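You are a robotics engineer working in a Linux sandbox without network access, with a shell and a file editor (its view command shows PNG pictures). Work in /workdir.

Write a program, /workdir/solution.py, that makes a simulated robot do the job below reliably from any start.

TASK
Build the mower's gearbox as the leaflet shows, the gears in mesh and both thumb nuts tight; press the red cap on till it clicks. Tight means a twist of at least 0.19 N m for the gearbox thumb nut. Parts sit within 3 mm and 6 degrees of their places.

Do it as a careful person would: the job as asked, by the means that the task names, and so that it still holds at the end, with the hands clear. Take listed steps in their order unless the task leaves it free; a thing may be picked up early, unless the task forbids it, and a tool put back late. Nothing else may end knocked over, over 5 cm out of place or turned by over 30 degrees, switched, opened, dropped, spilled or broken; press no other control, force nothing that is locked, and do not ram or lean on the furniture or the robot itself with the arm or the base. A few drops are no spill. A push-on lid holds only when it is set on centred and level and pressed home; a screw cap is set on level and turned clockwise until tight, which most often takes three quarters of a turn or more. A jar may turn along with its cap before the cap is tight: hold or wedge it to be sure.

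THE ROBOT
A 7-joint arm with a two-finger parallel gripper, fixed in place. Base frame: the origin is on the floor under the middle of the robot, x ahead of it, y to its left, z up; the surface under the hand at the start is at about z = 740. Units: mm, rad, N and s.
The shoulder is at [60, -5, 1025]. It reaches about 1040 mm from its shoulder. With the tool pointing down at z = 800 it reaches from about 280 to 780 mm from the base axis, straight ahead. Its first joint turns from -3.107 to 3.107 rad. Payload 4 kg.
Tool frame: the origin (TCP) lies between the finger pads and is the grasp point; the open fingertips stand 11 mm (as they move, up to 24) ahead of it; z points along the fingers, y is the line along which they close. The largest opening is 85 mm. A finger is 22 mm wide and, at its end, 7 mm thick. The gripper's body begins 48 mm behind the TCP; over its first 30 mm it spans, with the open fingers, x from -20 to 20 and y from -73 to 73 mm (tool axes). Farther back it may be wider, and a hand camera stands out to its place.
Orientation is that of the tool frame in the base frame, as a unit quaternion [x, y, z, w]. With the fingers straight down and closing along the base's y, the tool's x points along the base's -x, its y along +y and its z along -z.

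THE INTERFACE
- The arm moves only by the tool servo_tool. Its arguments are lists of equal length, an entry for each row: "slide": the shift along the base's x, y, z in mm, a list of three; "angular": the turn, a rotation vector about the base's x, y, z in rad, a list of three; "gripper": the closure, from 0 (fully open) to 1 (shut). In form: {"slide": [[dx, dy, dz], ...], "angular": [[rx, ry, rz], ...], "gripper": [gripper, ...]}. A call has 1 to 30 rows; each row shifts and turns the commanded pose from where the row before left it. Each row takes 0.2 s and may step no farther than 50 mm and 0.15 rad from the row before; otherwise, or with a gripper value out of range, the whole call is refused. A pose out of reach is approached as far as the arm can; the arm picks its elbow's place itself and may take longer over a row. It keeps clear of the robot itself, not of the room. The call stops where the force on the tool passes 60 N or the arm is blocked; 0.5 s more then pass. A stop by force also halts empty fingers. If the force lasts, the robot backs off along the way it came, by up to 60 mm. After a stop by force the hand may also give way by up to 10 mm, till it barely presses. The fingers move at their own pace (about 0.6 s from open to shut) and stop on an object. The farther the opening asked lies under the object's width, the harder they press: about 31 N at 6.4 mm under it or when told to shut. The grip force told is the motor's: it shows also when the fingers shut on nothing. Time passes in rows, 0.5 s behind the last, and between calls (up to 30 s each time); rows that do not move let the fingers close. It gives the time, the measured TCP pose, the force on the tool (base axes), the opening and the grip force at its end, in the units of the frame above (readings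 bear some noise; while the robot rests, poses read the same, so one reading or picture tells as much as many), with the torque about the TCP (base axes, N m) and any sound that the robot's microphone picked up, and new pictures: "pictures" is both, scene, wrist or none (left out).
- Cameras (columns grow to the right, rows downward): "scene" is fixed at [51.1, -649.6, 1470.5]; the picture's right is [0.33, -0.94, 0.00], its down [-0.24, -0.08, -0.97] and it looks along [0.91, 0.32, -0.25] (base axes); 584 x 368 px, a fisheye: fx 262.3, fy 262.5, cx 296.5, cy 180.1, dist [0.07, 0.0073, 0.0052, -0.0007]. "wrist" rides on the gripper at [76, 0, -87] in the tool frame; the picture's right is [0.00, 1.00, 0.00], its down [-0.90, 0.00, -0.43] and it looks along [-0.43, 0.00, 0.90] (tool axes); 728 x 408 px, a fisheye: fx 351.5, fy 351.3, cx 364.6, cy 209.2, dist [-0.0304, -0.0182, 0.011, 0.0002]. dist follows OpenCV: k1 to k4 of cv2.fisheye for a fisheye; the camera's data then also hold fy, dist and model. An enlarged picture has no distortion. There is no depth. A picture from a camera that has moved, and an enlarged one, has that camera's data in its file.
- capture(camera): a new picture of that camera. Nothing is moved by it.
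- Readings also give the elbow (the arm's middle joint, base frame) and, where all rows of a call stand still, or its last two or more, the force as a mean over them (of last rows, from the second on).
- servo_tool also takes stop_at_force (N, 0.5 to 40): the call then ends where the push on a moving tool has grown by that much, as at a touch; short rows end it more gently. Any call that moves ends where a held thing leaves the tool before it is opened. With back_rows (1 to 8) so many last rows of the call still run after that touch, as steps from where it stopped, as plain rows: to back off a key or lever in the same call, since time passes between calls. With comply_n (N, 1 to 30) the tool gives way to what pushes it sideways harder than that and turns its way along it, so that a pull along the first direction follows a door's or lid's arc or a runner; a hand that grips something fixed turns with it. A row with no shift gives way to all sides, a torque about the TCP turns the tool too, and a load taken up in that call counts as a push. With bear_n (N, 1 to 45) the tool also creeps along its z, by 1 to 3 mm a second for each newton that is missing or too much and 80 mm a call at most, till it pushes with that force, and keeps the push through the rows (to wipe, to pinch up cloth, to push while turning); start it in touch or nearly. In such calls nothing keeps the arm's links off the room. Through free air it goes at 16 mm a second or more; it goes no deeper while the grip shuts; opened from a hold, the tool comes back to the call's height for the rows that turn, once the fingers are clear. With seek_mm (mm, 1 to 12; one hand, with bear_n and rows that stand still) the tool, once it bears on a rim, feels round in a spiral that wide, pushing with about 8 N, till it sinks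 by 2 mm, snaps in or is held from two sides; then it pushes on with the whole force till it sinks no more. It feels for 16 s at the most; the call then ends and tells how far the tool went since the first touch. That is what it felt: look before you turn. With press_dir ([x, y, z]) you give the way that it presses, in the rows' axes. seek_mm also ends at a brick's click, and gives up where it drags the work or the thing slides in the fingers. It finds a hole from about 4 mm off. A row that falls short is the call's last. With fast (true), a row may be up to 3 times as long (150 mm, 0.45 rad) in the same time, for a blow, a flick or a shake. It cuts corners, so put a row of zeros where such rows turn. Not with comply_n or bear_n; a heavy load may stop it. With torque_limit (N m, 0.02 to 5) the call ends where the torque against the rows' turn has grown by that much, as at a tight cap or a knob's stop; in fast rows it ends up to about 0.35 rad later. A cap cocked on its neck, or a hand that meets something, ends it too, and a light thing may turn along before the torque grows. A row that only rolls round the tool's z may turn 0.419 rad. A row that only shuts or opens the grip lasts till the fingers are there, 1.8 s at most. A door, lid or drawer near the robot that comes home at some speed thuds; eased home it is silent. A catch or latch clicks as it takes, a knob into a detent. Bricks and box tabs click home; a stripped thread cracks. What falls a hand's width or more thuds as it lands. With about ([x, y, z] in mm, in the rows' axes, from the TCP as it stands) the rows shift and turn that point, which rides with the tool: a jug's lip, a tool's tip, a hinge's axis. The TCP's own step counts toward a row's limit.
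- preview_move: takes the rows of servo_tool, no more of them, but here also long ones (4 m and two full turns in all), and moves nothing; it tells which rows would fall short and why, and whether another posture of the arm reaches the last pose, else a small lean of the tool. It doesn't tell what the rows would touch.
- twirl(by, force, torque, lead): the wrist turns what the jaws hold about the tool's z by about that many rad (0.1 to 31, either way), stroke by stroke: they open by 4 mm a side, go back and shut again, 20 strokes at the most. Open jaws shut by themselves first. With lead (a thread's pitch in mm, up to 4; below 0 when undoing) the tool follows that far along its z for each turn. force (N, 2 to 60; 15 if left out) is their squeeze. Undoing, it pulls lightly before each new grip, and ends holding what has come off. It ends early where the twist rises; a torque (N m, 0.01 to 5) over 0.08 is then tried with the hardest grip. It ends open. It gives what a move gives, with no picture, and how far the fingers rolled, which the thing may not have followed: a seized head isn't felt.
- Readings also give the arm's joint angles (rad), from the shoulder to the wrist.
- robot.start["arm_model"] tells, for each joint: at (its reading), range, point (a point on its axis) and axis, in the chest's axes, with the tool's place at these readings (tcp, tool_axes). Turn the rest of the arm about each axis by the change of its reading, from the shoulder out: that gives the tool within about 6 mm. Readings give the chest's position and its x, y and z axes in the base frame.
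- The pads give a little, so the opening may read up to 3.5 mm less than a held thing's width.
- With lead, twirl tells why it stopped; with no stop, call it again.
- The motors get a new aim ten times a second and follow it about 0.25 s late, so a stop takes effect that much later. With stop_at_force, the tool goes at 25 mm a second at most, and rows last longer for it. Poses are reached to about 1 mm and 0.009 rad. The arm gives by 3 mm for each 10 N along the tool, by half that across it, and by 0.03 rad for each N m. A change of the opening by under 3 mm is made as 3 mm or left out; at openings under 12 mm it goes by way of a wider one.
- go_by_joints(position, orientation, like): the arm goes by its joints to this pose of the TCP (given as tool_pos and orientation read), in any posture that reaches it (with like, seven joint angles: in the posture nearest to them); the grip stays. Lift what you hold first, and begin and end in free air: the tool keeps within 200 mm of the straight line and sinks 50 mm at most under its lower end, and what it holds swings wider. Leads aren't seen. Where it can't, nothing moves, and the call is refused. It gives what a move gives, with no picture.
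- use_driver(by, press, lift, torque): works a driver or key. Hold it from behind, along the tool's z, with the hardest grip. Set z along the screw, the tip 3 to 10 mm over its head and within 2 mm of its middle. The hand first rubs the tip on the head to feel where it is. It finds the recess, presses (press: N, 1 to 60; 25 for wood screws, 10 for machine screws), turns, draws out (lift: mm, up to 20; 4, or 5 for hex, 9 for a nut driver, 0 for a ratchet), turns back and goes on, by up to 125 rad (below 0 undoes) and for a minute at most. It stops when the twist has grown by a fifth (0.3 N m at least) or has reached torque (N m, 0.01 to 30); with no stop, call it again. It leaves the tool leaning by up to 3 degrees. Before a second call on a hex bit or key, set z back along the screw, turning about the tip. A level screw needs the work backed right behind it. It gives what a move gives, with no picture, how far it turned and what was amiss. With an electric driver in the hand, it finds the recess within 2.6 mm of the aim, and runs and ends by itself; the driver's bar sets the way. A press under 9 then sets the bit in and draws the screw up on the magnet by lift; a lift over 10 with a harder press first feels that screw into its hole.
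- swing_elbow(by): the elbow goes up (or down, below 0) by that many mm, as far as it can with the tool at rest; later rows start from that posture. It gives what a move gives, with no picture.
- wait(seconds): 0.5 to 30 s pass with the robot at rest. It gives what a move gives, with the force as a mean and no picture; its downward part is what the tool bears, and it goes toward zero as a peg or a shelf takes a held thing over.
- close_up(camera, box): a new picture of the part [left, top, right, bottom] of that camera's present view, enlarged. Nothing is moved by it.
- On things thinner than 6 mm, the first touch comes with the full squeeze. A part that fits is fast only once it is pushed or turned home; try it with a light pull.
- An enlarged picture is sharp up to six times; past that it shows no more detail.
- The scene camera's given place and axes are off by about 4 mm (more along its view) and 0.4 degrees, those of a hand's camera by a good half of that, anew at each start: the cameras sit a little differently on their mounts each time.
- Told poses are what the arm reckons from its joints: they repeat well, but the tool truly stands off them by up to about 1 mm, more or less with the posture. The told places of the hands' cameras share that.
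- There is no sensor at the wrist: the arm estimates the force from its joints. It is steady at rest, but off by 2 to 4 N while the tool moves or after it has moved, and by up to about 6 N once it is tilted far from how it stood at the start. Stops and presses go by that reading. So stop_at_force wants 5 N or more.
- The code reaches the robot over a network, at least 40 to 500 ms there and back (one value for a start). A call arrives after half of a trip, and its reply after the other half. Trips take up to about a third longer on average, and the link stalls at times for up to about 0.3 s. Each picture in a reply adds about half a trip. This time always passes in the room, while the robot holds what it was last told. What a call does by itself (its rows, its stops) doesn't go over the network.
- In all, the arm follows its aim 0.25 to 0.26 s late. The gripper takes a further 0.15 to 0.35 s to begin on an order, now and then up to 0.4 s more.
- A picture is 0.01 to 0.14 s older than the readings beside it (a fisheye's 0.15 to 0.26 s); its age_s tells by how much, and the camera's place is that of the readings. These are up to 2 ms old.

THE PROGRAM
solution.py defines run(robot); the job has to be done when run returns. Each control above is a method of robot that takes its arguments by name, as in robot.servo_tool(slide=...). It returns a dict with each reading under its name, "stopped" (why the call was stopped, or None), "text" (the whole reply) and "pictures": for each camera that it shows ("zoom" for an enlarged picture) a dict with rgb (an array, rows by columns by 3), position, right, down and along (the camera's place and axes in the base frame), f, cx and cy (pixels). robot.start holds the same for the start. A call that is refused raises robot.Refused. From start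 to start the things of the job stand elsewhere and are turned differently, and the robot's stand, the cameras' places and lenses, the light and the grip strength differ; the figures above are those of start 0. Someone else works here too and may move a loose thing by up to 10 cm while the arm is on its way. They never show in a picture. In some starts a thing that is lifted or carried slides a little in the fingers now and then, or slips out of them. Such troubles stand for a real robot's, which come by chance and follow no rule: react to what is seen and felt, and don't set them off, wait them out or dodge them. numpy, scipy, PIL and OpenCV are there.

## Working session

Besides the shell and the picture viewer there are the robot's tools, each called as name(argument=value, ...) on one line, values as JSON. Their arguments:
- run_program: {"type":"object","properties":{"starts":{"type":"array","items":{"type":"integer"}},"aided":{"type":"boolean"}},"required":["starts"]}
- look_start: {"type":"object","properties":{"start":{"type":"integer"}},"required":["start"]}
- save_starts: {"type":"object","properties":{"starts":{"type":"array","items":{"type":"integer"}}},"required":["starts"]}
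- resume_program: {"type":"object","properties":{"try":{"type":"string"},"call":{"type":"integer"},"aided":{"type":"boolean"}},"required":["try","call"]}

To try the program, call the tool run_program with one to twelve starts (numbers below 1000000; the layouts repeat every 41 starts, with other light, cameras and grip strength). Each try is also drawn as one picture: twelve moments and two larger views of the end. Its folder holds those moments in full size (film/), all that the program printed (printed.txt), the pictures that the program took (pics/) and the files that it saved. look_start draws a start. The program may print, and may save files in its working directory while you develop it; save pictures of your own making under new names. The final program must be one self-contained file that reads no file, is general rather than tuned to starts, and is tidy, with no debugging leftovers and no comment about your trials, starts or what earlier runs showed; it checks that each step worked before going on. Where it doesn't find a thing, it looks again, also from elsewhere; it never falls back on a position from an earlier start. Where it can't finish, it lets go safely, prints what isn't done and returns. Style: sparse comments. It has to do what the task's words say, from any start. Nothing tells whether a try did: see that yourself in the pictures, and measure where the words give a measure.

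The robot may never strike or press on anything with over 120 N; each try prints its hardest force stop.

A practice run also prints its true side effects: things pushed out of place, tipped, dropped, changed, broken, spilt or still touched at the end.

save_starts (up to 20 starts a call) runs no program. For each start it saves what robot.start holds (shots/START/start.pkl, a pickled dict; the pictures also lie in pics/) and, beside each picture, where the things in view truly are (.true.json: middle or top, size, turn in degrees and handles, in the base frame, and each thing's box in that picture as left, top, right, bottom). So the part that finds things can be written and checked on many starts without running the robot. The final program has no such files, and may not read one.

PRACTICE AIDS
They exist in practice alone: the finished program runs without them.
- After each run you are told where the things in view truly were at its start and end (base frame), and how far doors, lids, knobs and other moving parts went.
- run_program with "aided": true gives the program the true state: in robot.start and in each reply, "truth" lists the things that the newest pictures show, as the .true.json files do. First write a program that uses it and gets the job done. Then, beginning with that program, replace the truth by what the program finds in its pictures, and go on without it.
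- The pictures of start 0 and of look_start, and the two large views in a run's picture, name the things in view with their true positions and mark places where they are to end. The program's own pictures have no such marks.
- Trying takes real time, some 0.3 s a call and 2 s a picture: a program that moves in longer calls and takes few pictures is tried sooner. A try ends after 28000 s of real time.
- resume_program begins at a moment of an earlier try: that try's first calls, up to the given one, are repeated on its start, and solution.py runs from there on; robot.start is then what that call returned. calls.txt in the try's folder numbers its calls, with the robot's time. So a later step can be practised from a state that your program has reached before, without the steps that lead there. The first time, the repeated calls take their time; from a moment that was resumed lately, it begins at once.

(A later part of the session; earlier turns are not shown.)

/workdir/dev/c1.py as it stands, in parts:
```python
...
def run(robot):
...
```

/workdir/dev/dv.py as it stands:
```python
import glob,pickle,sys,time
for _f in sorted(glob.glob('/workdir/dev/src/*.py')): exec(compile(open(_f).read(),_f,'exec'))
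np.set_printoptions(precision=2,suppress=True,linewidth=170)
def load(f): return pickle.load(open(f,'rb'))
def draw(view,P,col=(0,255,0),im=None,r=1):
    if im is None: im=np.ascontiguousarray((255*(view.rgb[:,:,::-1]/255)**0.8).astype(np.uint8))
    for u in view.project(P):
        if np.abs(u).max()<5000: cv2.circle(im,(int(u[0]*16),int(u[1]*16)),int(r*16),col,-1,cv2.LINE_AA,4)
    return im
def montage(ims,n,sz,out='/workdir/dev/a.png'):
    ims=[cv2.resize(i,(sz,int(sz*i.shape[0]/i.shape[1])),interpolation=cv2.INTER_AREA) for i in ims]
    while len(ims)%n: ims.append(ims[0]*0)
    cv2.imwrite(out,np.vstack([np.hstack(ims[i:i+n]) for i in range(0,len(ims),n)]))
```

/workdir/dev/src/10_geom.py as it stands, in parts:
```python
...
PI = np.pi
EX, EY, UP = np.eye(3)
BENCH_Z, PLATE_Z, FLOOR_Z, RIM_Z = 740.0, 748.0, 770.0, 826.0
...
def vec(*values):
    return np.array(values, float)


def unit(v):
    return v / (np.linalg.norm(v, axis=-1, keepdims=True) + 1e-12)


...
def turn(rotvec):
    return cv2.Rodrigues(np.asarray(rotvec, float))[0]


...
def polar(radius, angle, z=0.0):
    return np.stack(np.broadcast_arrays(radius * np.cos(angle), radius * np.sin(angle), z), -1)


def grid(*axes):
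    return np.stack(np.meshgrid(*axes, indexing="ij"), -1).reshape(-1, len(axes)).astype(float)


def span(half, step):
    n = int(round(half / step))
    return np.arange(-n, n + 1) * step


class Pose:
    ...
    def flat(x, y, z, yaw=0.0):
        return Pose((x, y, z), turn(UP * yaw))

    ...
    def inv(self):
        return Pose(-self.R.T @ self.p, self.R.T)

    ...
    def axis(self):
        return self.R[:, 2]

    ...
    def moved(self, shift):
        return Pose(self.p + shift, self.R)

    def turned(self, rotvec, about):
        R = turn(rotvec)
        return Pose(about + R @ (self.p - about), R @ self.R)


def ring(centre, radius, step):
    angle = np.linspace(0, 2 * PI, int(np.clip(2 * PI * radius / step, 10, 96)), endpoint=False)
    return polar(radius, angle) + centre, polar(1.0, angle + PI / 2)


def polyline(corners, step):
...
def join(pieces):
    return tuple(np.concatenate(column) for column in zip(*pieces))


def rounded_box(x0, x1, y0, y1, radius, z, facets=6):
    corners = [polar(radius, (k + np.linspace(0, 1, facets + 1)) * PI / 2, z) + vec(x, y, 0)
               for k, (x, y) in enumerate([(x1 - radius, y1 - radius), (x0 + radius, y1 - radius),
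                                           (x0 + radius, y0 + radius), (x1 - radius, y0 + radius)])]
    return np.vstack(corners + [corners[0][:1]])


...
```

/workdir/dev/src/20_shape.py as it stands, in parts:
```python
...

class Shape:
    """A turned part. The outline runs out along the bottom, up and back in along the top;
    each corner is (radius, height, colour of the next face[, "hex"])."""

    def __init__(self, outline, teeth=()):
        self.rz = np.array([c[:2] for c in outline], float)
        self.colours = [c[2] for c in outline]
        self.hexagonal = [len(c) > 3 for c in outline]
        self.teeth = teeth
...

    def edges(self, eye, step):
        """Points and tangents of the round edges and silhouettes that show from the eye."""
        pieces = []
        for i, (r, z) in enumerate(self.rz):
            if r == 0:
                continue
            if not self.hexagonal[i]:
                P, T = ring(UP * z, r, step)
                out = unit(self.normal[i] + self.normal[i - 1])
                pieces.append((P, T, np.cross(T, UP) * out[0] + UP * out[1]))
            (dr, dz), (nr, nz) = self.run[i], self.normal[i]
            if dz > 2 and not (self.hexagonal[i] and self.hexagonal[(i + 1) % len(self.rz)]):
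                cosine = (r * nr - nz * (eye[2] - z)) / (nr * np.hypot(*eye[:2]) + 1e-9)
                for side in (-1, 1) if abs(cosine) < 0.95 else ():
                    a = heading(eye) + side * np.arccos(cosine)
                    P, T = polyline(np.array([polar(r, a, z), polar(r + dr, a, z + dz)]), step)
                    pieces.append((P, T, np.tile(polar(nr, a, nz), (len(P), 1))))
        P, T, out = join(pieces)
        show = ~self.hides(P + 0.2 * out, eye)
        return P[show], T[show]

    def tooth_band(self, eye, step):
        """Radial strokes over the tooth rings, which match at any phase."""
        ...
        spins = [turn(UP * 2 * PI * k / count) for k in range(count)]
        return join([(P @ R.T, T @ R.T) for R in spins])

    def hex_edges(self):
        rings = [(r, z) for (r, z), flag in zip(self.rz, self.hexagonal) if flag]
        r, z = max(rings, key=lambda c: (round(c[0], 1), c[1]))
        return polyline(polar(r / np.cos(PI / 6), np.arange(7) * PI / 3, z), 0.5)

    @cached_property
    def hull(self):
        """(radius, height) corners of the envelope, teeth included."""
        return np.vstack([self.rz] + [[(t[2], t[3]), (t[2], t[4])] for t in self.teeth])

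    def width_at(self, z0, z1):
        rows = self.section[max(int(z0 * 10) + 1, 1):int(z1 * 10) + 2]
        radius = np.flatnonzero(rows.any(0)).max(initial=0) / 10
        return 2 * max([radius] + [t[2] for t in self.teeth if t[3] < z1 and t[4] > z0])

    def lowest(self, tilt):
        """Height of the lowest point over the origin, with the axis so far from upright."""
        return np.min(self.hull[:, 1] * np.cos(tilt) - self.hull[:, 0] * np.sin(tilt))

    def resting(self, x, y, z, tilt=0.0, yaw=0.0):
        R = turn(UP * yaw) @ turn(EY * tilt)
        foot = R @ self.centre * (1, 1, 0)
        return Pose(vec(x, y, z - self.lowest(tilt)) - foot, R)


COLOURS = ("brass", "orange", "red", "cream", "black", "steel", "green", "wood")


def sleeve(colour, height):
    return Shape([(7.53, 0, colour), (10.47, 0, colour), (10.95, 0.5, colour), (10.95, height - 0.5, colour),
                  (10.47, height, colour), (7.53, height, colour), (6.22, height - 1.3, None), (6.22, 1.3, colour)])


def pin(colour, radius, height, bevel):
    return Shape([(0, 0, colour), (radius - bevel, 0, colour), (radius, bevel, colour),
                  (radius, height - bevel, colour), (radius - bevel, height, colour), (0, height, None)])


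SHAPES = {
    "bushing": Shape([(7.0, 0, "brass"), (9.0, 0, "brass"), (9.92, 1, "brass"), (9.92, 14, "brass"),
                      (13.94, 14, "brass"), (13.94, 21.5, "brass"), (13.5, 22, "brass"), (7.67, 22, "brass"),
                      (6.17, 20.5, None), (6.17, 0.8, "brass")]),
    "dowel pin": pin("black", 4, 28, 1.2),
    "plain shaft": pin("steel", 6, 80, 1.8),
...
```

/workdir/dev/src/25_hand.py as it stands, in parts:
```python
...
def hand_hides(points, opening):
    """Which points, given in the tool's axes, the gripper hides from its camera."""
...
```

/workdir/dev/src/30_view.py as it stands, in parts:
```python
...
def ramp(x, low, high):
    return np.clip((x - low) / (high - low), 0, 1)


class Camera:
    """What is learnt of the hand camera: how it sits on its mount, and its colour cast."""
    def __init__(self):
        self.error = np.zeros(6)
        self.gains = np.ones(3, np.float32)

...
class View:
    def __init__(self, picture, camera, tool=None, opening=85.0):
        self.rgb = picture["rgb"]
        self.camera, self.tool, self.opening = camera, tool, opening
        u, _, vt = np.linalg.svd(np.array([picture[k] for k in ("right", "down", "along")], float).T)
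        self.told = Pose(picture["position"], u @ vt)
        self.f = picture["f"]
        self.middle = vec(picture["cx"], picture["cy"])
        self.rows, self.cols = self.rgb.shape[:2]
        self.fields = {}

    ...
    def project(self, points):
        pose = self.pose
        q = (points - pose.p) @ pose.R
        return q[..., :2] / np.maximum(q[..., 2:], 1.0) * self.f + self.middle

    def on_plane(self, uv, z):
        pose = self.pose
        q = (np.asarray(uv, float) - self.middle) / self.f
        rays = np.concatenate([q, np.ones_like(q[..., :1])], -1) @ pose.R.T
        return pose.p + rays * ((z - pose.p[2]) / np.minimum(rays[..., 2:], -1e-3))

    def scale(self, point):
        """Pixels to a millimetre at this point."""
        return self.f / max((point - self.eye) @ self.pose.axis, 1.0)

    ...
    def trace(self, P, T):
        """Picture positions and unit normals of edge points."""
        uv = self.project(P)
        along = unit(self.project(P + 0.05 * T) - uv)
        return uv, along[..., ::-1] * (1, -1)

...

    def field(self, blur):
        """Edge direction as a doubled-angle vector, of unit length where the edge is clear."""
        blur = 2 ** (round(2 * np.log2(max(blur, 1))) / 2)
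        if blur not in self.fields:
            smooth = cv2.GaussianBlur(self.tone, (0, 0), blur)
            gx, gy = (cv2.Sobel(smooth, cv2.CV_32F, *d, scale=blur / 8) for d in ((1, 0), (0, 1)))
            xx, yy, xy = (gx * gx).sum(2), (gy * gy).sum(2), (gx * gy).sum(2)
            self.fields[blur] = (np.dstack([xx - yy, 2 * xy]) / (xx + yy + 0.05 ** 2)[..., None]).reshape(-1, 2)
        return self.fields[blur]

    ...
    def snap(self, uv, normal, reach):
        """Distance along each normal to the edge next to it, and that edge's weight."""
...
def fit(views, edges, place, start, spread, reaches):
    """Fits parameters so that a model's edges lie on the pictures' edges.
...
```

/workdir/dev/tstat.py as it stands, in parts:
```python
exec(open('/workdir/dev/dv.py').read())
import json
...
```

```bash
cd /workdir; python - <<'E'
import re
s=open('dev/src/20_shape.py').read()
a=s.index('class Shape:'); b=s.index('    def edges(self, eye, step):')
s=s[:a]+'''COLOURS = ("brass", "orange", "red", "cream", "black", "steel", "green", "wood", "bench")


class Solid:
    def hides(self, points, eye):
        """Which points the solid hides from the eye, all in its own axes."""
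        way = unit(eye - points)
        middle = np.sum((self.centre - points) * way, 1)
        near = np.maximum(middle - self.size / 2, self.slack)
        far = np.minimum(middle + self.size / 2, np.linalg.norm(eye - points, axis=1))
        steps = near[:, None] + np.maximum(far - near, 0)[:, None] * np.linspace(0, 1, 48) ** 2
        return self.holds(points[:, None] + way[:, None] * steps[..., None]).any(1)


class Shape(Solid):
    """A turned part. The outline runs out along the bottom, up and back in along the top;
    each corner is (radius, height, colour of the next face[, "hex"])."""
    slack = 0.25

    def __init__(self, outline, teeth=()):
        self.rz = np.array([c[:2] for c in outline], float)
        self.colours = [c[2] for c in outline]
        self.hexagonal = [len(c) > 3 for c in outline]
        self.teeth = teeth
        self.height = self.rz[:, 1].max()
        self.radius = max([self.rz[:, 0].max()] + [t[2] for t in teeth])
        self.size = np.hypot(self.height, 2 * self.radius)
        self.centre = vec(0, 0, self.height / 2)
        self.run = np.roll(self.rz, -1, 0) - self.rz
        self.normal = unit(self.run[:, ::-1] * (1, -1))
        section = np.zeros((int(self.height * 10) + 3, int(self.radius * 10) + 3), np.uint8)
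        cv2.fillPoly(section, [np.round((self.rz * 10 + (0, 1)) * 8).astype(np.int32)], 1, shift=3)
        self.section = section.astype(bool)

    def holds(self, q):
        rows = np.clip(np.round(q[..., 2] * 10 + 1).astype(int), 0, self.section.shape[0] - 1)
        cols = np.minimum(np.round(np.hypot(q[..., 0], q[..., 1]) * 10).astype(int), self.section.shape[1] - 1)
        return self.section[rows, cols]

    @cached_property
    def blocks(self):
        """Convex pieces that make up the envelope."""
        levels = np.unique(np.round(np.r_[self.hull[:, 1], np.arange(0, self.height, 14)]))
        pieces = []
        for z0, z1 in zip(levels[:-1], levels[1:]):
            radius = self.width_at(z0 + 0.45, z1 - 0.55) / 2
            if pieces and abs(pieces[-1][0] - radius) < 0.8 and z1 - pieces[-1][1] < 17:
                radius, z0 = max(radius, pieces[-1][0]), pieces.pop()[1]
            pieces.append((radius, z0, z1))
        return [prism(circle(0, 0, radius), z0, z1) for radius, z0, z1 in pieces]

'''+s[b:]
s=s.replace('''COLOURS = ("brass", "orange", "red", "cream", "black", "steel", "green", "wood")


def sleeve''','def sleeve')
open('dev/src/20_shape.py','w').write(s)
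g=open('dev/src/10_geom.py').read()
g=g[:g.index('def rounded_box')]+'''def rounded_box(x0, x1, y0, y1, radius, facets=4):
    middles = [(x1 - radius, y1 - radius), (x0 + radius, y1 - radius), (x0 + radius, y0 + radius), (x1 - radius, y0 + radius)]
    return np.vstack([polar(radius, (k + np.linspace(0, 1, facets + 1)) * PI / 2)[:, :2] + middle
                      for k, middle in enumerate(middles)])


def rectangle(x0, x1, y0, y1):
    return np.array([(x0, y0), (x1, y0), (x1, y1), (x0, y1)], float)


def circle(x, y, radius):
    return polar(radius, np.arange(24) * PI / 12)[:, :2] + (x, y)


def level(outline, z):
    return np.c_[outline, np.full(len(outline), z)]


def loop(outline, z):
    return level(np.vstack([outline, outline[:1]]), z)


def prism(outline, z0, z1):
    return np.vstack([level(outline, z0), level(outline, z1)])


def fill(image, points, value):
    hull = cv2.convexHull(np.round(np.clip(points, -2e4, 2e4) * 8).astype(np.int32))
    cv2.fillConvexPoly(image, hull, value, shift=3)


class HeightMap:
    def __init__(self, blocks, low, high, cell, ground):
        self.low, self.cell = np.array(low[:2], float), cell
        self.z = np.full(((np.array(high[:2]) - self.low) / cell + 1).astype(int)[::-1], ground, np.float32)
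        for block in sorted(blocks, key=lambda b: b[:, 2].max()):
            fill(self.z, (block[:, :2] - self.low) / cell, float(block[:, 2].max()))

    def at(self, points, z=None):
        cells = np.round((points[..., :2] - self.low) / self.cell).astype(int)
        cells = np.clip(cells, 0, np.array(self.z.shape[::-1]) - 1)
        return (self.z if z is None else z)[cells[..., 1], cells[..., 0]]

    def grown(self, margin):
        n = 2 * int(round(margin / self.cell)) + 1
        return cv2.dilate(self.z, cv2.getStructuringElement(cv2.MORPH_ELLIPSE, (n, n)))
'''
open('dev/src/10_geom.py','w').write(g)
E
cat > dev/src/22_fixtures.py <<'E'

class Fixture(Solid):
    """A larger thing: convex blocks, edge lines, round edges (x, y, z, radius) and coloured lines."""
    slack = 0.0
    teeth = ()

    def __init__(self, blocks, lines, rounds=(), stripes=()):
        self.blocks, self.lines, self.rounds, self.stripes = blocks, lines, rounds, stripes
        low, high = np.vstack(blocks).min(0), np.vstack(blocks).max(0)
        self.centre, self.size = (low + high) / 2, np.linalg.norm(high - low)
        self.relief = HeightMap(blocks, low - 3, high + 3, 1.0, -1e3)
        self.core = cv2.erode(self.relief.z, np.ones((3, 3), np.uint8))
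        self.bottom = low[2]

    def holds(self, q):
        return (q[..., 2] < self.relief.at(q, self.core) - 0.6) & (q[..., 2] > self.bottom)

    @lru_cache(maxsize=None)
    def all_edges(self, step):
        return join([polyline(line, step) for line in self.lines]
                    + [ring(vec(x, y, z), radius, step / 2) for x, y, z, radius in self.rounds])

    def edges(self, eye, step):
        P, T = self.all_edges(max(round(step), 1))
        show = ~self.hides(P, eye)
        return P[show], T[show]

    def skin(self, eye, step):
        pieces = [(polyline(line, step)[0], COLOURS.index(colour)) for colour, line in self.stripes]
        P, colour = join([(P, np.full(len(P), colour)) for P, colour in pieces])
        show = ~self.hides(P, eye)
        return P[show], colour[show]


AXLES = (0.0, 60.0, 120.0, 180.0)
STUDS = (-47.0, 247.0)
DOWELS = ((40.0, -60.7), (195.0, 60.7))
STUD_Z = 840.0


def housing_model():
    outer, inner = rounded_box(-38.5, 239.5, -56, 56, 33), rounded_box(-33.5, 234.5, -51, 51, 28)
    plate = rounded_box(-71.5, 272, -73.5, 73.5, 6)
    walls = [prism(np.vstack([outer[[k - 1, k]], inner[[k - 1, k]]]), PLATE_Z, RIM_Z) for k in range(len(outer))]
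    blocks = [prism(plate, BENCH_Z, PLATE_Z), prism(outer, PLATE_Z, FLOOR_Z), prism(rectangle(76, 186, -60, -55), PLATE_Z, 820)]
    blocks += [prism(circle(*at, 9.7), PLATE_Z, RIM_Z) for at in DOWELS]
    blocks += [prism(circle(u, 0, r), PLATE_Z, z) for u in STUDS for r, z in ((12, RIM_Z), (4, STUD_Z))]
    blocks += [prism(circle(u, v, 8), PLATE_Z, PLATE_Z + 7) for u in (-58, 258) for v in (-60, 60)]
    rounds = [(u, 0, FLOOR_Z, r) for u, r in zip(AXLES, (11.45, 7.4, 7.4, 11.45))]
    rounds += [(*at, RIM_Z, r) for at in DOWELS for r in (5.3, 9.7)] + [(u, 0, RIM_Z, 12) for u in STUDS]
    return Fixture(walls + blocks, [loop(outer, RIM_Z), loop(inner, RIM_Z), loop(plate, PLATE_Z)], rounds,
                   [("steel", loop((outer + inner) / 2, RIM_Z)), ("steel", loop(rectangle(-15, 215, -25, 25), FLOOR_Z))])


def cover_model():
    outline = np.array([(-59.5, 0), (-57, 7), (-29, 46), (-22, 52), (-12, 55), (195, 71), (201, 69), (229, 47), (258, 7),
                        (260, 0), (258, -7), (229, -46), (223, -51), (214, -55), (40, -70.5), (-13, -55), (-22, -52),
                        (-29, -46), (-57, -7)])
    handle = rectangle(84, 96, -35, 35)
    rounds = [(u, 0, 5, 6.5) for u in AXLES] + [(u, 0, 5, 4.65) for u in STUDS] + [(*at, 5, 4.3) for at in DOWELS]
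    return Fixture([prism(outline, 0, 5), prism(handle, 5, 24)], [loop(outline, 5), loop(handle, 24)], rounds,
                   [("green", loop((outline - (100, 0)) * (0.86, 0.7) + (100, 0), 5))])


RACK = ((0, 0), (43, 0))
RACK_TOP, RACK_DEPTH = 24.5, 16.5


def rack_model():
    outline = rectangle(-14, 190, -68, 24.5)
    rounds = [(x, 0, RACK_TOP, 6.3) for x in (0, 43, 99.5, 159.5)] + [(x, -48, RACK_TOP, 4.5) for x in (21.5, 71.5)]
    return Fixture([prism(outline, 0, RACK_TOP)], [loop(outline, RACK_TOP)], rounds,
                   [("wood", loop(rectangle(-6, 182, -60, 16), RACK_TOP))])


def leaflet_model():
    width, lean, height = 210.0, 152.0, 262.0

    def frame(margin):
        k = margin / np.hypot(lean, height)
        return np.array([(x * (width - margin), t * lean, t * height) for x, t in ((-1, 1), (-1, k), (1, k), (1, 1))])

    strips = [np.vstack([grid((-width, width), (y,), (0, y / lean * height)) for y in (y0, y0 + lean / 19)])
              for y0 in np.arange(19) * lean / 19]
    stand = prism(rectangle(-width - 10, width + 10, 45, 200), 0, 6)
    model = Fixture(strips + [stand], [frame(0)], (), [("steel", frame(5)), ("bench", frame(0)[1:3] - 6 * EY)])
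    model.core = model.core - 25
    return model


MODELS = {**SHAPES, "housing": housing_model(), "cover": cover_model(), "rack": rack_model(), "leaflet": leaflet_model()}


class Thing:
    def __init__(self, kind, pose):
        self.kind, self.model, self.pose = kind, MODELS[kind], pose

    @property
    def centre(self):
        return self.pose(self.model.centre)

    @property
    def tilt(self):
        return np.arccos(np.clip(self.pose.axis[2], -1, 1))

    @property
    def blocks(self):
        return [self.pose(block) for block in self.model.blocks]

    def hides(self, points, eye):
        way, gap = unit(eye - points), self.centre - points
        near = np.linalg.norm(np.cross(gap, way), axis=1) < self.model.size / 2
        if near.any():
            near[near] = self.model.hides(self.pose.inv(points[near]), self.pose.inv(eye))
        return near
E
python - <<'E'
s=open('/workdir/dev/src/30_view.py').read()
s=s.replace('''    def field(self, blur):''','''    @cached_property
    def hues(self):
        """Blueness, greenness and log brightness of each pixel."""
        r, g, b = np.log(cv2.GaussianBlur(self.rgb.astype(np.float32), (0, 0), 1.0) + 6).reshape(-1, 3).T
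        return b - r - self.camera.cast[0], g - (r + b) / 2 - self.camera.cast[1], (r + g + b) / 3

    @cached_property
    def likeness(self):
        """How much each pixel looks like each of the colours."""
        blue, green, light = self.hues

        def band(x, low, high, soft):
            return ramp(x, low - soft, low) * ramp(-x, -high - soft, -high)

        bench = band(blue, 0.38, 0.9, 0.1) * band(green, -0.08, 0.14, 0.08)
        light = light - (np.median(light[bench > 0.9]) if np.mean(bench > 0.9) > 0.03 else np.percentile(light, 60))
        maps = {"brass": band(blue, -3, -0.6, 0.35) * band(green + 0.25 * blue, -0.15, 0.3, 0.12),
                "orange": band(blue, -3, -0.7, 0.35) * band(green, -0.25, 0.12, 0.12),
                "red": band(blue, -3, -0.6, 0.35) * band(green, -3, -0.38, 0.15),
                "cream": band(blue, -0.35, 0.15, 0.12) * band(light, 0.2, 3, 0.3),
                "black": band(blue, -0.3, 0.45, 0.2) * band(light, -5, -0.55, 0.35),
                "steel": band(blue, -0.25, 0.25, 0.15) * band(green, -0.15, 0.15, 0.1),
                "green": band(green, 0.25, 2, 0.1) * band(blue, -0.2, 1, 0.2),
                "wood": band(blue, -0.9, -0.35, 0.15) * band(green, 0, 0.2, 0.08), "bench": bench}
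        return np.stack([maps[colour] for colour in COLOURS], 1).astype(np.float16)

    def shows(self, points, others=()):
        """Which points are in the picture, and hidden neither by the gripper nor by the other things."""
        show = self.inside(self.project(points)) & ~hand_hides(self.tool.inv(points), self.opening)
        for thing in others:
            if show.any():
                show[show] = ~thing.hides(points[show], self.eye)
        return show

    def field(self, blur):''')
s=s.replace("self.gains = np.ones(3, np.float32)","self.cast = np.zeros(2, np.float32)")
s=s.replace("def __init__(self, picture, camera, tool=None, opening=85.0):","def __init__(self, picture, camera, tool, opening):")
s+='''

def match(views, model, pose, shifts, coarse, others=()):
    """Scores from 0 to 1 for the model at the pose moved by each shift, and the share of it that is in sight."""
    sums, counts, whole = np.zeros((2, len(shifts))), np.zeros((2, 1)), 0
    step = max(model.size / 22, 2.0)
    moves = (shifts - shifts.mean(0)).astype(np.float32)
    pose = pose.moved(shifts.mean(0))
    for view in views:
        if not view.inside(view.project(pose(model.centre)), -model.size / 3 * view.scale(pose.p + model.centre)):
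            continue
        eye, camera = pose.inv(view.eye), view.pose
        P, T = model.edges(eye, step)
        if model.teeth:
            P, T = join([(P, T), model.tooth_band(eye, step / 2)])
        S, colour = model.skin(eye, 1.3 * step)
        whole = max(whole, len(P))
        points = pose(np.vstack([P, S]))
        show = view.shows(points, others)
        q = ((points[show] - camera.p) @ camera.R).astype(np.float32) + (moves @ camera.R.astype(np.float32))[:, None]
        uv = q[..., :2] * (np.float32(view.f) / np.maximum(q[..., 2:], 1)) + view.middle.astype(np.float32)
        pixels, inside = view.pixels(uv), view.inside(uv)
        n = show[:len(P)].sum()
        _, normal = view.trace(points[show][:n], T[show[:len(P)]] @ pose.R.T)
        doubled = np.c_[normal[:, 0] ** 2 - normal[:, 1] ** 2, 2 * normal[:, 0] * normal[:, 1]].astype(np.float32)
        field = view.field(0.5 * coarse * view.scale(pose(model.centre)))[pixels[:, :n]]
        sums[0] += np.einsum("ijk,jk,ij->i", field, doubled, inside[:, :n])
        sums[1] += np.sum(view.likeness[pixels[:, n:], colour[show[len(P):]]] * inside[:, n:], 1, dtype=np.float32)
        counts += [[n], [show.sum() - n]]
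    edges, colours = sums / (counts + [[0.1 * whole + 1], [1]])
    return np.maximum(edges, 0) * (0.3 + 0.7 * colours), counts[0, 0] / max(whole, 1)


def visible_edges(model, others=(), step=None):
    def edges(view, pose):
        P, T = model.edges(pose.inv(view.eye), step or max(model.size / 90, 0.8))
        show = view.shows(pose(P), others)
        return P[show], T[show]
    return edges
'''
open('/workdir/dev/src/30_view.py','w').write(s)
d=open('/workdir/dev/dv.py').read()
d+='''
def oldview(f,cam):
    d=load(f); return View(d['pic'],cam,Pose(d['pos'],Rotation.from_quat(d['quat']).as_matrix()),d['w'])
def newview(f,cam):
    d=load(f+'.pkl'); p,R=d['told']
    v=View(dict(rgb=cv2.imread(f+'.png')[:,:,::-1],position=p,right=R[:,0],down=R[:,1],along=R[:,2],f=d['f'],cx=d['middle'][0],cy=d['middle'][1]),cam,Pose(*d['tool']),d['opening'])
    v.truth=d.get('truth'); return v
'''
open('/workdir/dev/dv.py','w').write(d)
E
cat > dev/h2.py <<'E'
exec(open('/workdir/dev/dv.py').read())
cam=Camera()
V=[oldview(f'/workdir/runs/009_start24/h{i}.pkl',cam) for i in range(17)]
M=MODELS['housing']
def place(x):
    cam.error=x[4:]; return Pose.flat(*x[:4])
t=time.time()
x,s=fit(V[:10],visible_edges(M),place,[469.7,-71.2,0,-PI/2,0,0,0,0,0,0],[10,10,.01,.05,3,3,3,.01,.01,.01],(24,14,8,5,3,2))
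print(x,cam.error*[1,1,1,100,100,100],s,time.time()-t)
H=place(x)
ims=[]
for i in (3,5,6,7):
    P,T=visible_edges(M,step=3)(V[i],H); ims.append(draw(V[i],H(P),(0,0,255),r=0.7))
montage(ims,2,728)
pickle.dump((x,cam.error),open('/workdir/dev/cal24b.pkl','wb'))
E
python dev/h2.py
```

```text
[469.59 -71.2    0.    -1.57  -1.15   3.46   1.18  -0.01   0.01   0.  ] [-1.15  3.46  1.18 -0.53  0.59  0.02] 0.74907106 0.3750631809234619
```

View /workdir/dev/a.png

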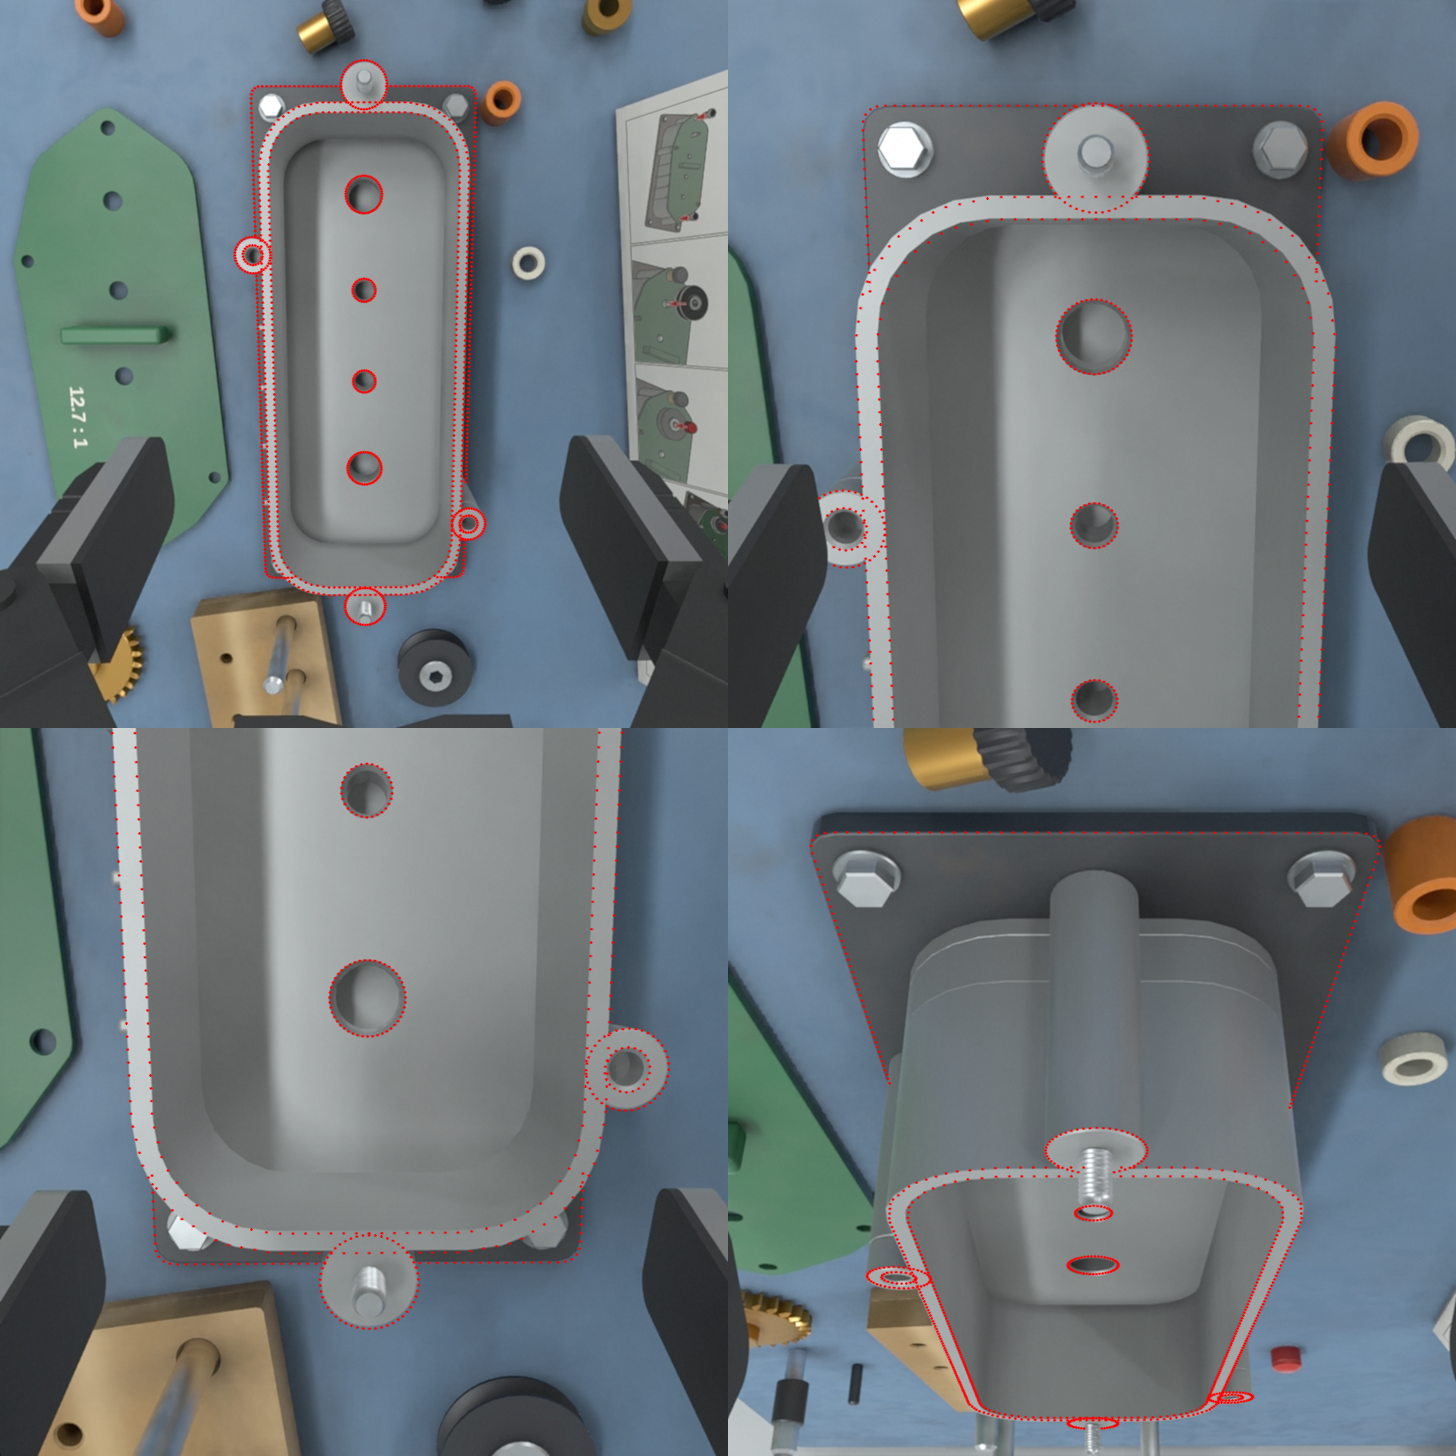

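```bash
cd /workdir; cat > dev/h3.py <<'E'
exec(open('/workdir/dev/dv.py').read())
from scipy.optimize import least_squares
cam=Camera()
V=[oldview(f'/workdir/runs/009_start24/h{i}.pkl',cam) for i in range(17)]
x0,err=load('/workdir/dev/cal24b.pkl'); cam.error=err
def seg(c,n=14):
    t=((np.arange(n)+.5)/n)[:,None]
    return join([(a+(b-a)*t,np.tile(unit(b-a),(n,1))) for a,b in zip(c[:-1],c[1:])])
def rng(c,r,n=40):
    a=np.arange(n)*2*PI/n; return polar(r,a)+c,polar(1.,a+PI/2)
def pfit(views,M,build,p0,reaches=(6,4,3,2,2),usecam=False):
    names=list(p0); x=np.array([p0[k] for k in names],float); X0=x.copy()
    def get(x):
        p=dict(zip(names,x))
        if usecam: cam.error=np.array([p['c%d'%i] for i in range(6)])*[1,1,1,.01,.01,.01]
        F=Pose.flat(p['x'],p['y'],p.get('z',0),p['yaw']/100); P,T=join(build(p)); return F,P,T
    for w in reaches:
        F,P,T=get(x); Ms=[]
        for v in views:
            show=v.shows(F(P))&~M.hides(P+UP*0.8,F.inv(v.eye))
            if not show.any(): continue
            uv,n=v.trace(F(P[show]),T[show]@F.R.T); o,wt=v.snap(uv,n,w); Ms.append((v,show,n,(uv*n).sum(1)+o,wt))
        def res(y):
            F,P,T=get(y); return np.concatenate([((v.project(F(P[s]))*n).sum(1)-t)*wt for v,s,n,t,wt in Ms]+[(y-X0)*0.05])
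        r=least_squares(res,x,loss='cauchy',f_scale=0.6); x=r.x
    get(x); print({k:round(float(a),2) for k,a in zip(names,x)},'med',np.median(np.abs(r.fun)))
    return dict(zip(names,x))
def hb(p):
    out=[]
    for k,(x0,x1,h,r) in enumerate([(p['o0'],p['o1'],p['oh'],p['or']),(p['i0'],p['i1'],p['ih'],p['ir'])]):
        c=loop(rounded_box(x0,x1,-h,h,r,FAC),p['rim']); out.append(seg(c,5))
        for i in range(4): out.append(seg(c[[i*(FAC+1)+FAC,i*(FAC+1)+FAC+1]],50 if i%2==0 else 20))
    c=loop(rounded_box(p['p0'],p['p1'],-p['ph'],p['ph'],6,1),748)
    for i in range(4): out.append(seg(c[[2*i+1,2*i+2]],40))
    for u,r in zip(AXLES,('r0','r1','r1','r0')): out.append(rng(vec(u,0,p['floor']),p[r]))
    for u,v in ((p['d0'],-p['dv']),(p['d1'],p['dv'])): out+= [rng(vec(u,v,p['rim']),p['dr']),rng(vec(u,v,p['rim']),p['br'])]
    for u in (p['s0'],p['s1']): out+=[rng(vec(u,0,p['rim']),p['sr']),rng(vec(u,0,p['sz']),p['tr'],20)]
    return out
for FAC in (4,5,6):
    p0=dict(x=x0[0],y=x0[1],yaw=x0[3]*100,o0=-39,o1=239.5,oh=56,i0=-34,i1=234.5,ih=51,ir=28,rim=826,floor=770,p0=-71.5,p1=272,ph=73.5,r0=11.45,r1=7.4,d0=40,d1=195,dv=60.7,dr=5.3,br=9.7,s0=-47,s1=247,sr=12,sz=840,tr=3); p0['or']=33
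    for i in range(6): p0['c%d'%i]=err[i]*[1,1,1,100,100,100][i]
    pfit(V[:10],MODELS['housing'],hb,p0,usecam=True)
O=MODELS['cover'].lines[0][:-1,:2]
def cb(p):
    o=np.array([(p['a%d'%i],p['b%d'%i]) for i in range(len(O))])
    out=[seg(loop(o,p['t'])),seg(loop(rectangle(p['h0'],p['h1'],-p['hv'],p['hv']),p['hz']),25)]
    out+=[rng(vec(u,0,p['t']),p['r0']) for u in AXLES]+[rng(vec(u,0,p['t']),p['r1']) for u in (p['s0'],p['s1'])]+[rng(vec(u,v,p['t']),p['r2']) for u,v in ((p['d0'],-p['dv']),(p['d1'],p['dv']))]
    return out
class Sh:
    def __init__(s,M,dz): s.M,s.dz=M,dz
    def hides(s,P,e): return s.M.hides(P-UP*s.dz,e-UP*s.dz)
p0=dict(x=299.7,y=-71,yaw=-157.2,t=745,h0=84,h1=96,hv=35,hz=764,r0=6.5,r1=4.65,r2=4.3,s0=-47,s1=247,d0=40,d1=195,dv=60.7)
for i,(a,b) in enumerate(O): p0['a%d'%i]=a; p0['b%d'%i]=b
p=pfit([V[i] for i in (0,1,2,3,10,11,12)],Sh(MODELS['cover'],740),cb,p0)
def rb(p):
    return [seg(loop(rectangle(p['x0'],p['x1'],p['y0'],p['y1']),p['t']),40)]+[rng(vec(u,0,p['t']),p['r0']) for u in (0,p['u1'],p['u2'],p['u3'])]+[rng(vec(u,p['v'],p['t']),p['r1']) for u in (p['u4'],p['u5'])]
pfit([V[i] for i in (13,14)],Sh(MODELS['rack'],740),rb,dict(x=413.05,y=-369.73,yaw=100*np.arctan2(-527.73+369.73,435.09-413.05),t=764.5,x0=-14,x1=190,y0=-68,y1=24.5,r0=6.3,r1=4.5,u1=43,u2=99.5,u3=159.5,u4=21.5,u5=71.5,v=-48))
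F=Pose.flat(p['x'],p['y'],0,p['yaw']/100); P,T=join(cb(p))
montage([draw(V[i],F(P),(0,0,255),r=0.6) for i in (10,12)],2,728)
E
python dev/h3.py
```

```text
{'x': 469.57, 'y': -71.33, 'yaw': -157.14, 'o0': -39.11, 'o1': 239.0, 'oh': 56.21, 'i0': -33.87, 'i1': 233.81, 'ih': 50.95, 'ir': 26.31, 'rim': 826.75, 'floor': 771.09, 'p0': -72.03, 'p1': 272.07, 'ph': 74.05, 'r0': 11.48, 'r1': 7.43, 'd0': 39.67, 'd1': 194.73, 'dv': 60.66, 'dr': 4.03, 'br': 9.69, 's0': -46.97, 's1': 246.65, 'sr': 11.94, 'sz': 840.95, 'tr': 2.99, 'or': 31.27, 'c0': -1.14, 'c1': 3.49, 'c2': 0.04, 'c3': -0.58, 'c4': 0.58, 'c5': -0.0} med 0.3393901098714286
{'x': 469.57, 'y': -71.33, 'yaw': -157.13, 'o0': -39.1, 'o1': 238.96, 'oh': 56.2, 'i0': -33.86, 'i1': 233.79, 'ih': 50.94, 'ir': 26.71, 'rim': 826.75, 'floor': 771.06, 'p0': -72.02, 'p1': 272.06, 'ph': 74.04, 'r0': 11.48, 'r1': 7.43, 'd0': 39.66, 'd1': 194.72, 'dv': 60.64, 'dr': 4.03, 'br': 9.69, 's0': -46.96, 's1': 246.64, 'sr': 11.93, 'sz': 840.94, 'tr': 2.99, 'or': 31.78, 'c0': -1.14, 'c1': 3.5, 'c2': 0.09, 'c3': -0.57, 'c4': 0.58, 'c5': -0.01} med 0.33554978128734003
{'x': 469.57, 'y': -71.33, 'yaw': -157.14, 'o0': -39.07, 'o1': 238.93, 'oh': 56.17, 'i0': -33.84, 'i1': 233.75, 'ih': 50.92, 'ir': 26.94, 'rim': 826.72, 'floor': 770.99, 'p0': -72.0, 'p1': 272.04, 'ph': 74.02, 'r0': 11.48, 'r1': 7.43, 'd0': 39.66, 'd1': 194.71, 'dv': 60.62, 'dr': 4.03, 'br': 9.68, 's0': -46.93, 's1': 246.61, 'sr': 11.93, 'sz': 840.9, 'tr': 2.99, 'or': 32.14, 'c0': -1.15, 'c1': 3.53, 'c2': 0.19, 'c3': -0.55, 'c4': 0.58, 'c5': -0.01} med 0.31822427149276744
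{'x': 299.82, 'y': -71.2, 'yaw': -157.24, 't': 745.55, 'h0': 84.14, 'h1': 94.0, 'hv': 33.52, 'hz': 763.45, 'r0': 6.45, 'r1': 4.56, 'r2': 4.21, 's0': -46.66, 's1': 246.92, 'd0': 40.06, 'd1': 195.06, 'dv': 61.0, 'a0': -59.87, 'b0': -1.06, 'a1': -59.22, 'b1': 4.53, 'a2': -29.95, 'b2': 45.81, 'a3': -21.99, 'b3': 51.96, 'a4': -12.04, 'b4': 55.55, 'a5': 195.46, 'b5': 70.88, 'a6': 199.63, 'b6': 69.68, 'a7': 230.1, 'b7': 46.02, 'a8': 258.05, 'b8': 6.68, 'a9': 260.04, 'b9': 0.31, 'a10': 258.54, 'b10': -5.71, 'a11': 230.45, 'b11': -45.67, 'a12': 222.91, 'b12': -51.66, 'a13': 212.82, 'b13': -55.47, 'a14': 39.24, 'b14': -71.1, 'a15': -15.05, 'b15': -54.89, 'a16': -22.8, 'b16': -51.76, 'a17': -30.24, 'b17': -45.74, 'a18': -58.06, 'b18': -6.63} med 0.31421809920510435
{'x': 413.29, 'y': -371.27, 'yaw': -143.08, 't': 764.58, 'x0': -16.33, 'x1': 188.39, 'y0': -68.42, 'y1': 24.05, 'r0': 6.34, 'r1': 4.02, 'u1': 41.7, 'u2': 98.07, 'u3': 158.05, 'u4': 20.1, 'u5': 70.04, 'v': -48.08} med 0.2723753130772847
```

View /workdir/dev/a.png

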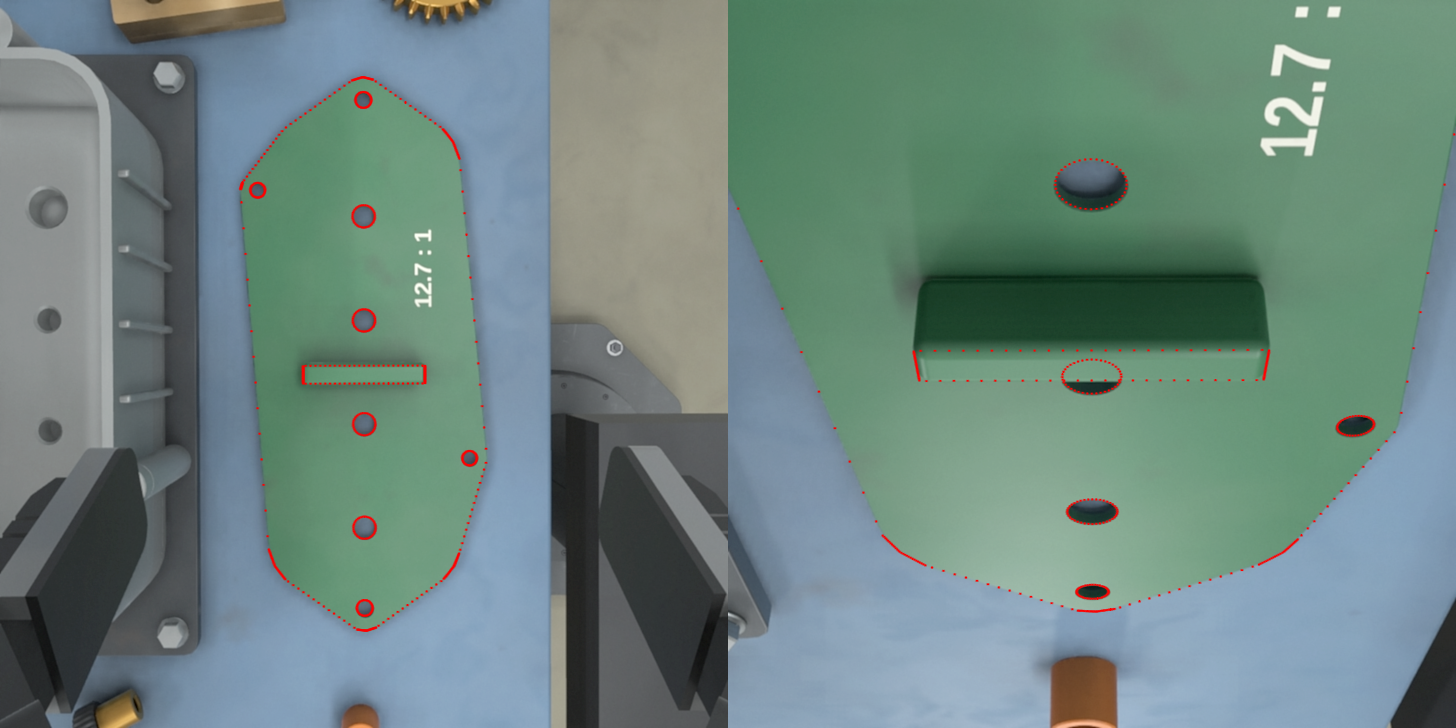

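```bash
cd /workdir; python - <<'E'
s=open('dev/src/22_fixtures.py').read()
s=s.replace("DOWELS = ((40.0, -60.7), (195.0, 60.7))","DOWELS = ((40.0, -60.9), (195.0, 60.9))")
s=s.replace("rounded_box(-38.5, 239.5, -56, 56, 33), rounded_box(-33.5, 234.5, -51, 51, 28)","rounded_box(-39, 239, -56.1, 56.1, 32), rounded_box(-33.9, 233.9, -50.95, 50.95, 27)")
s=s.replace("rounded_box(-71.5, 272, -73.5, 73.5, 6)","rounded_box(-72, 272, -74, 74, 6)")
s=s.replace("for r in (5.3, 9.7)]","for r in (4.03, 9.7)]")
s=s.replace("[loop(outer, RIM_Z), loop(inner, RIM_Z), loop(plate, PLATE_Z)]","[loop(outer, RIM_Z), loop(inner, RIM_Z), loop(plate, PLATE_Z - 0.5)]")
a=s.index("    outline = np.array([(-59.5"); b=s.index("    return Fixture([prism(outline, 0, 5)")
s=s[:a]+'''    outline = np.array([(-60, 0), (-58.5, 6), (-30, 45.8), (-22.5, 52), (-13, 55.5), (195, 71), (200, 69.5), (230, 46),
                        (258.3, 6.3), (260, 0), (258.3, -6.3), (230, -46), (222.7, -51.7), (213, -55.5), (39.5, -71),
                        (-15, -55), (-22.7, -51.8), (-30, -45.8), (-58.5, -6)])
    handle = rectangle(85, 95, -34, 34)
    rounds = [(u, 0, 5, 6.45) for u in AXLES] + [(u, 0, 5, 4.56) for u in STUDS] + [(*at, 5, 4.2) for at in DOWELS]
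'''+s[b:]
s=s.replace("RACK = ((0, 0), (43, 0))\nRACK_TOP, RACK_DEPTH = 24.5, 16.5","RACK = ((0, 0), (42, 0))\nRACK_TOP, RACK_DEPTH = 24.0, 16.0")
s=s.replace("rectangle(-14, 190, -68, 24.5)","rectangle(-16, 188, -68, 24)").replace("(0, 43, 99.5, 159.5)] + [(x, -48, RACK_TOP, 4.5) for x in (21.5, 71.5)]","(0, 42, 98, 158)] + [(x, -48, RACK_TOP, 4.1) for x in (20, 70)]")
s=s.replace("rectangle(-6, 182, -60, 16)","rectangle(-8, 180, -60, 16)")
open('dev/src/22_fixtures.py','w').write(s)
g=open('dev/src/10_geom.py').read().replace("radius, facets=4","radius, facets=6")
open('dev/src/10_geom.py','w').write(g)
v=open('dev/src/30_view.py').read()
v+='''

FLAT = vec(8, 8, 0.02, 2e-4, 2e-4, 0.3)
FREE = vec(6, 6, 6, 0.2, 0.2, 0.2)


def refine(views, model, pose, spread, reach, others=()):
    """The pose fitted to the pictures from up to reach mm away; spread is in mm and rad, in the base's axes."""
    centre = pose(model.centre)
    pixels = reach * max(view.scale(centre) for view in views)
    reaches = np.geomspace(max(pixels, 3.0), 2.0, 4 + (pixels > 12) + (pixels > 24))

    def place(x):
        return pose.turned(x[3:], centre).moved(x[:3])

    return place(fit(views, visible_edges(model, others), place, np.zeros(6), spread, reaches)[0])


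def score(views, model, pose, others=(), coarse=0.8):
    value, in_sight = match(views, model, pose, np.zeros((1, 3)), coarse, others)
    return value[0], in_sight


def search(views, model, poses, shifts, coarse, others=(), spread=FLAT, tries=3):
    """The best (score, pose) among the poses, each moved by each shift and the likeliest ones refined."""
    rough = []
    for pose in poses:
        values, _ = match(views, model, pose, shifts, coarse, others)
        rough.append((values.max(), pose.moved(shifts[values.argmax()])))
    rough.sort(key=lambda r: -r[0])
    fine = [refine(views, model, pose, spread, 1.5 * coarse, others) for value, pose in rough[:tries] if value > 0.08]
    return max([(score(views, model, pose, others)[0], pose) for pose in fine], key=lambda r: r[0], default=(0.0, poses[0]))


def patch(half, step):
    return grid(span(half, step), span(half, step), (0,))


def spun(model, x, y, z, yaws):
    """A fixture's poses with its middle over (x, y)."""
    return [Pose.flat(x, y, z, yaw).moved(-turn(UP * yaw) @ model.centre * (1, 1, 0)) for yaw in yaws]
'''
open('dev/src/30_view.py','w').write(v)
E
cat > dev/h4.py <<'E'
exec(open('/workdir/dev/dv.py').read())
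M=MODELS['housing']
for s in (0,21,14):
    cam=Camera()
    V=[newview(f'/workdir/runs/010_start{s}/v{i}',cam) for i in range(8)]
    for i in (1,2,3,6):
        t=time.time(); v=V[i]
        c=v.on_plane(vec(364,364),RIM_Z)
        poses=[p for d in patch(130,130) for p in spun(M,*(c+d)[:2],0,np.arange(24)*PI/24)]
        sc,p=search([v],M,poses,patch(63,9),9)
        q=p.turned(UP*PI,p(M.centre)); q=refine([v],M,q,FLAT,4)
        print(s,i,'%.2f'%sc,p.p,np.degrees(p.yaw).round(1),'flipped %.2f'%score([v],M,q)[0],'%.1fs'%(time.time()-t))
E
python dev/h4.py
```

```text
0 1 0.12 [588.02 272.28   0.  ] 134.5 flipped 0.10 1.9s
0 2 0.31 [509.84 298.01  -0.  ] 135.0 flipped 0.16 1.9s
0 3 0.09 [402.77 622.72  -0.  ] 38.1 flipped 0.06 1.7s
0 6 0.46 [521.2 281.8   0. ] 134.7 flipped 0.67 1.8s
21 1 0.22 [590.17 285.89   0.  ] 134.7 flipped 0.19 1.8s
21 2 0.43 [557.28 317.41   0.  ] 134.8 flipped 0.73 1.7s
21 3 0.05 [471.3  449.06   0.  ] 73.3 flipped 0.04 1.7s
21 6 0.25 [556.56 315.1   -0.  ] 134.7 flipped 0.46 1.7s
14 1 0.35 [ 388.14 -560.47    0.  ] 45.0 flipped 0.38 1.6s
14 2 0.28 [ 392.28 -558.41    0.  ] 43.9 flipped 0.42 1.7s
14 3 0.12 [ 442.78 -510.65    0.  ] 44.1 flipped 0.11 1.8s
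14 6 0.07 [ 229.62 -175.28   -0.  ] 82.7 flipped 0.08 1.8s
```

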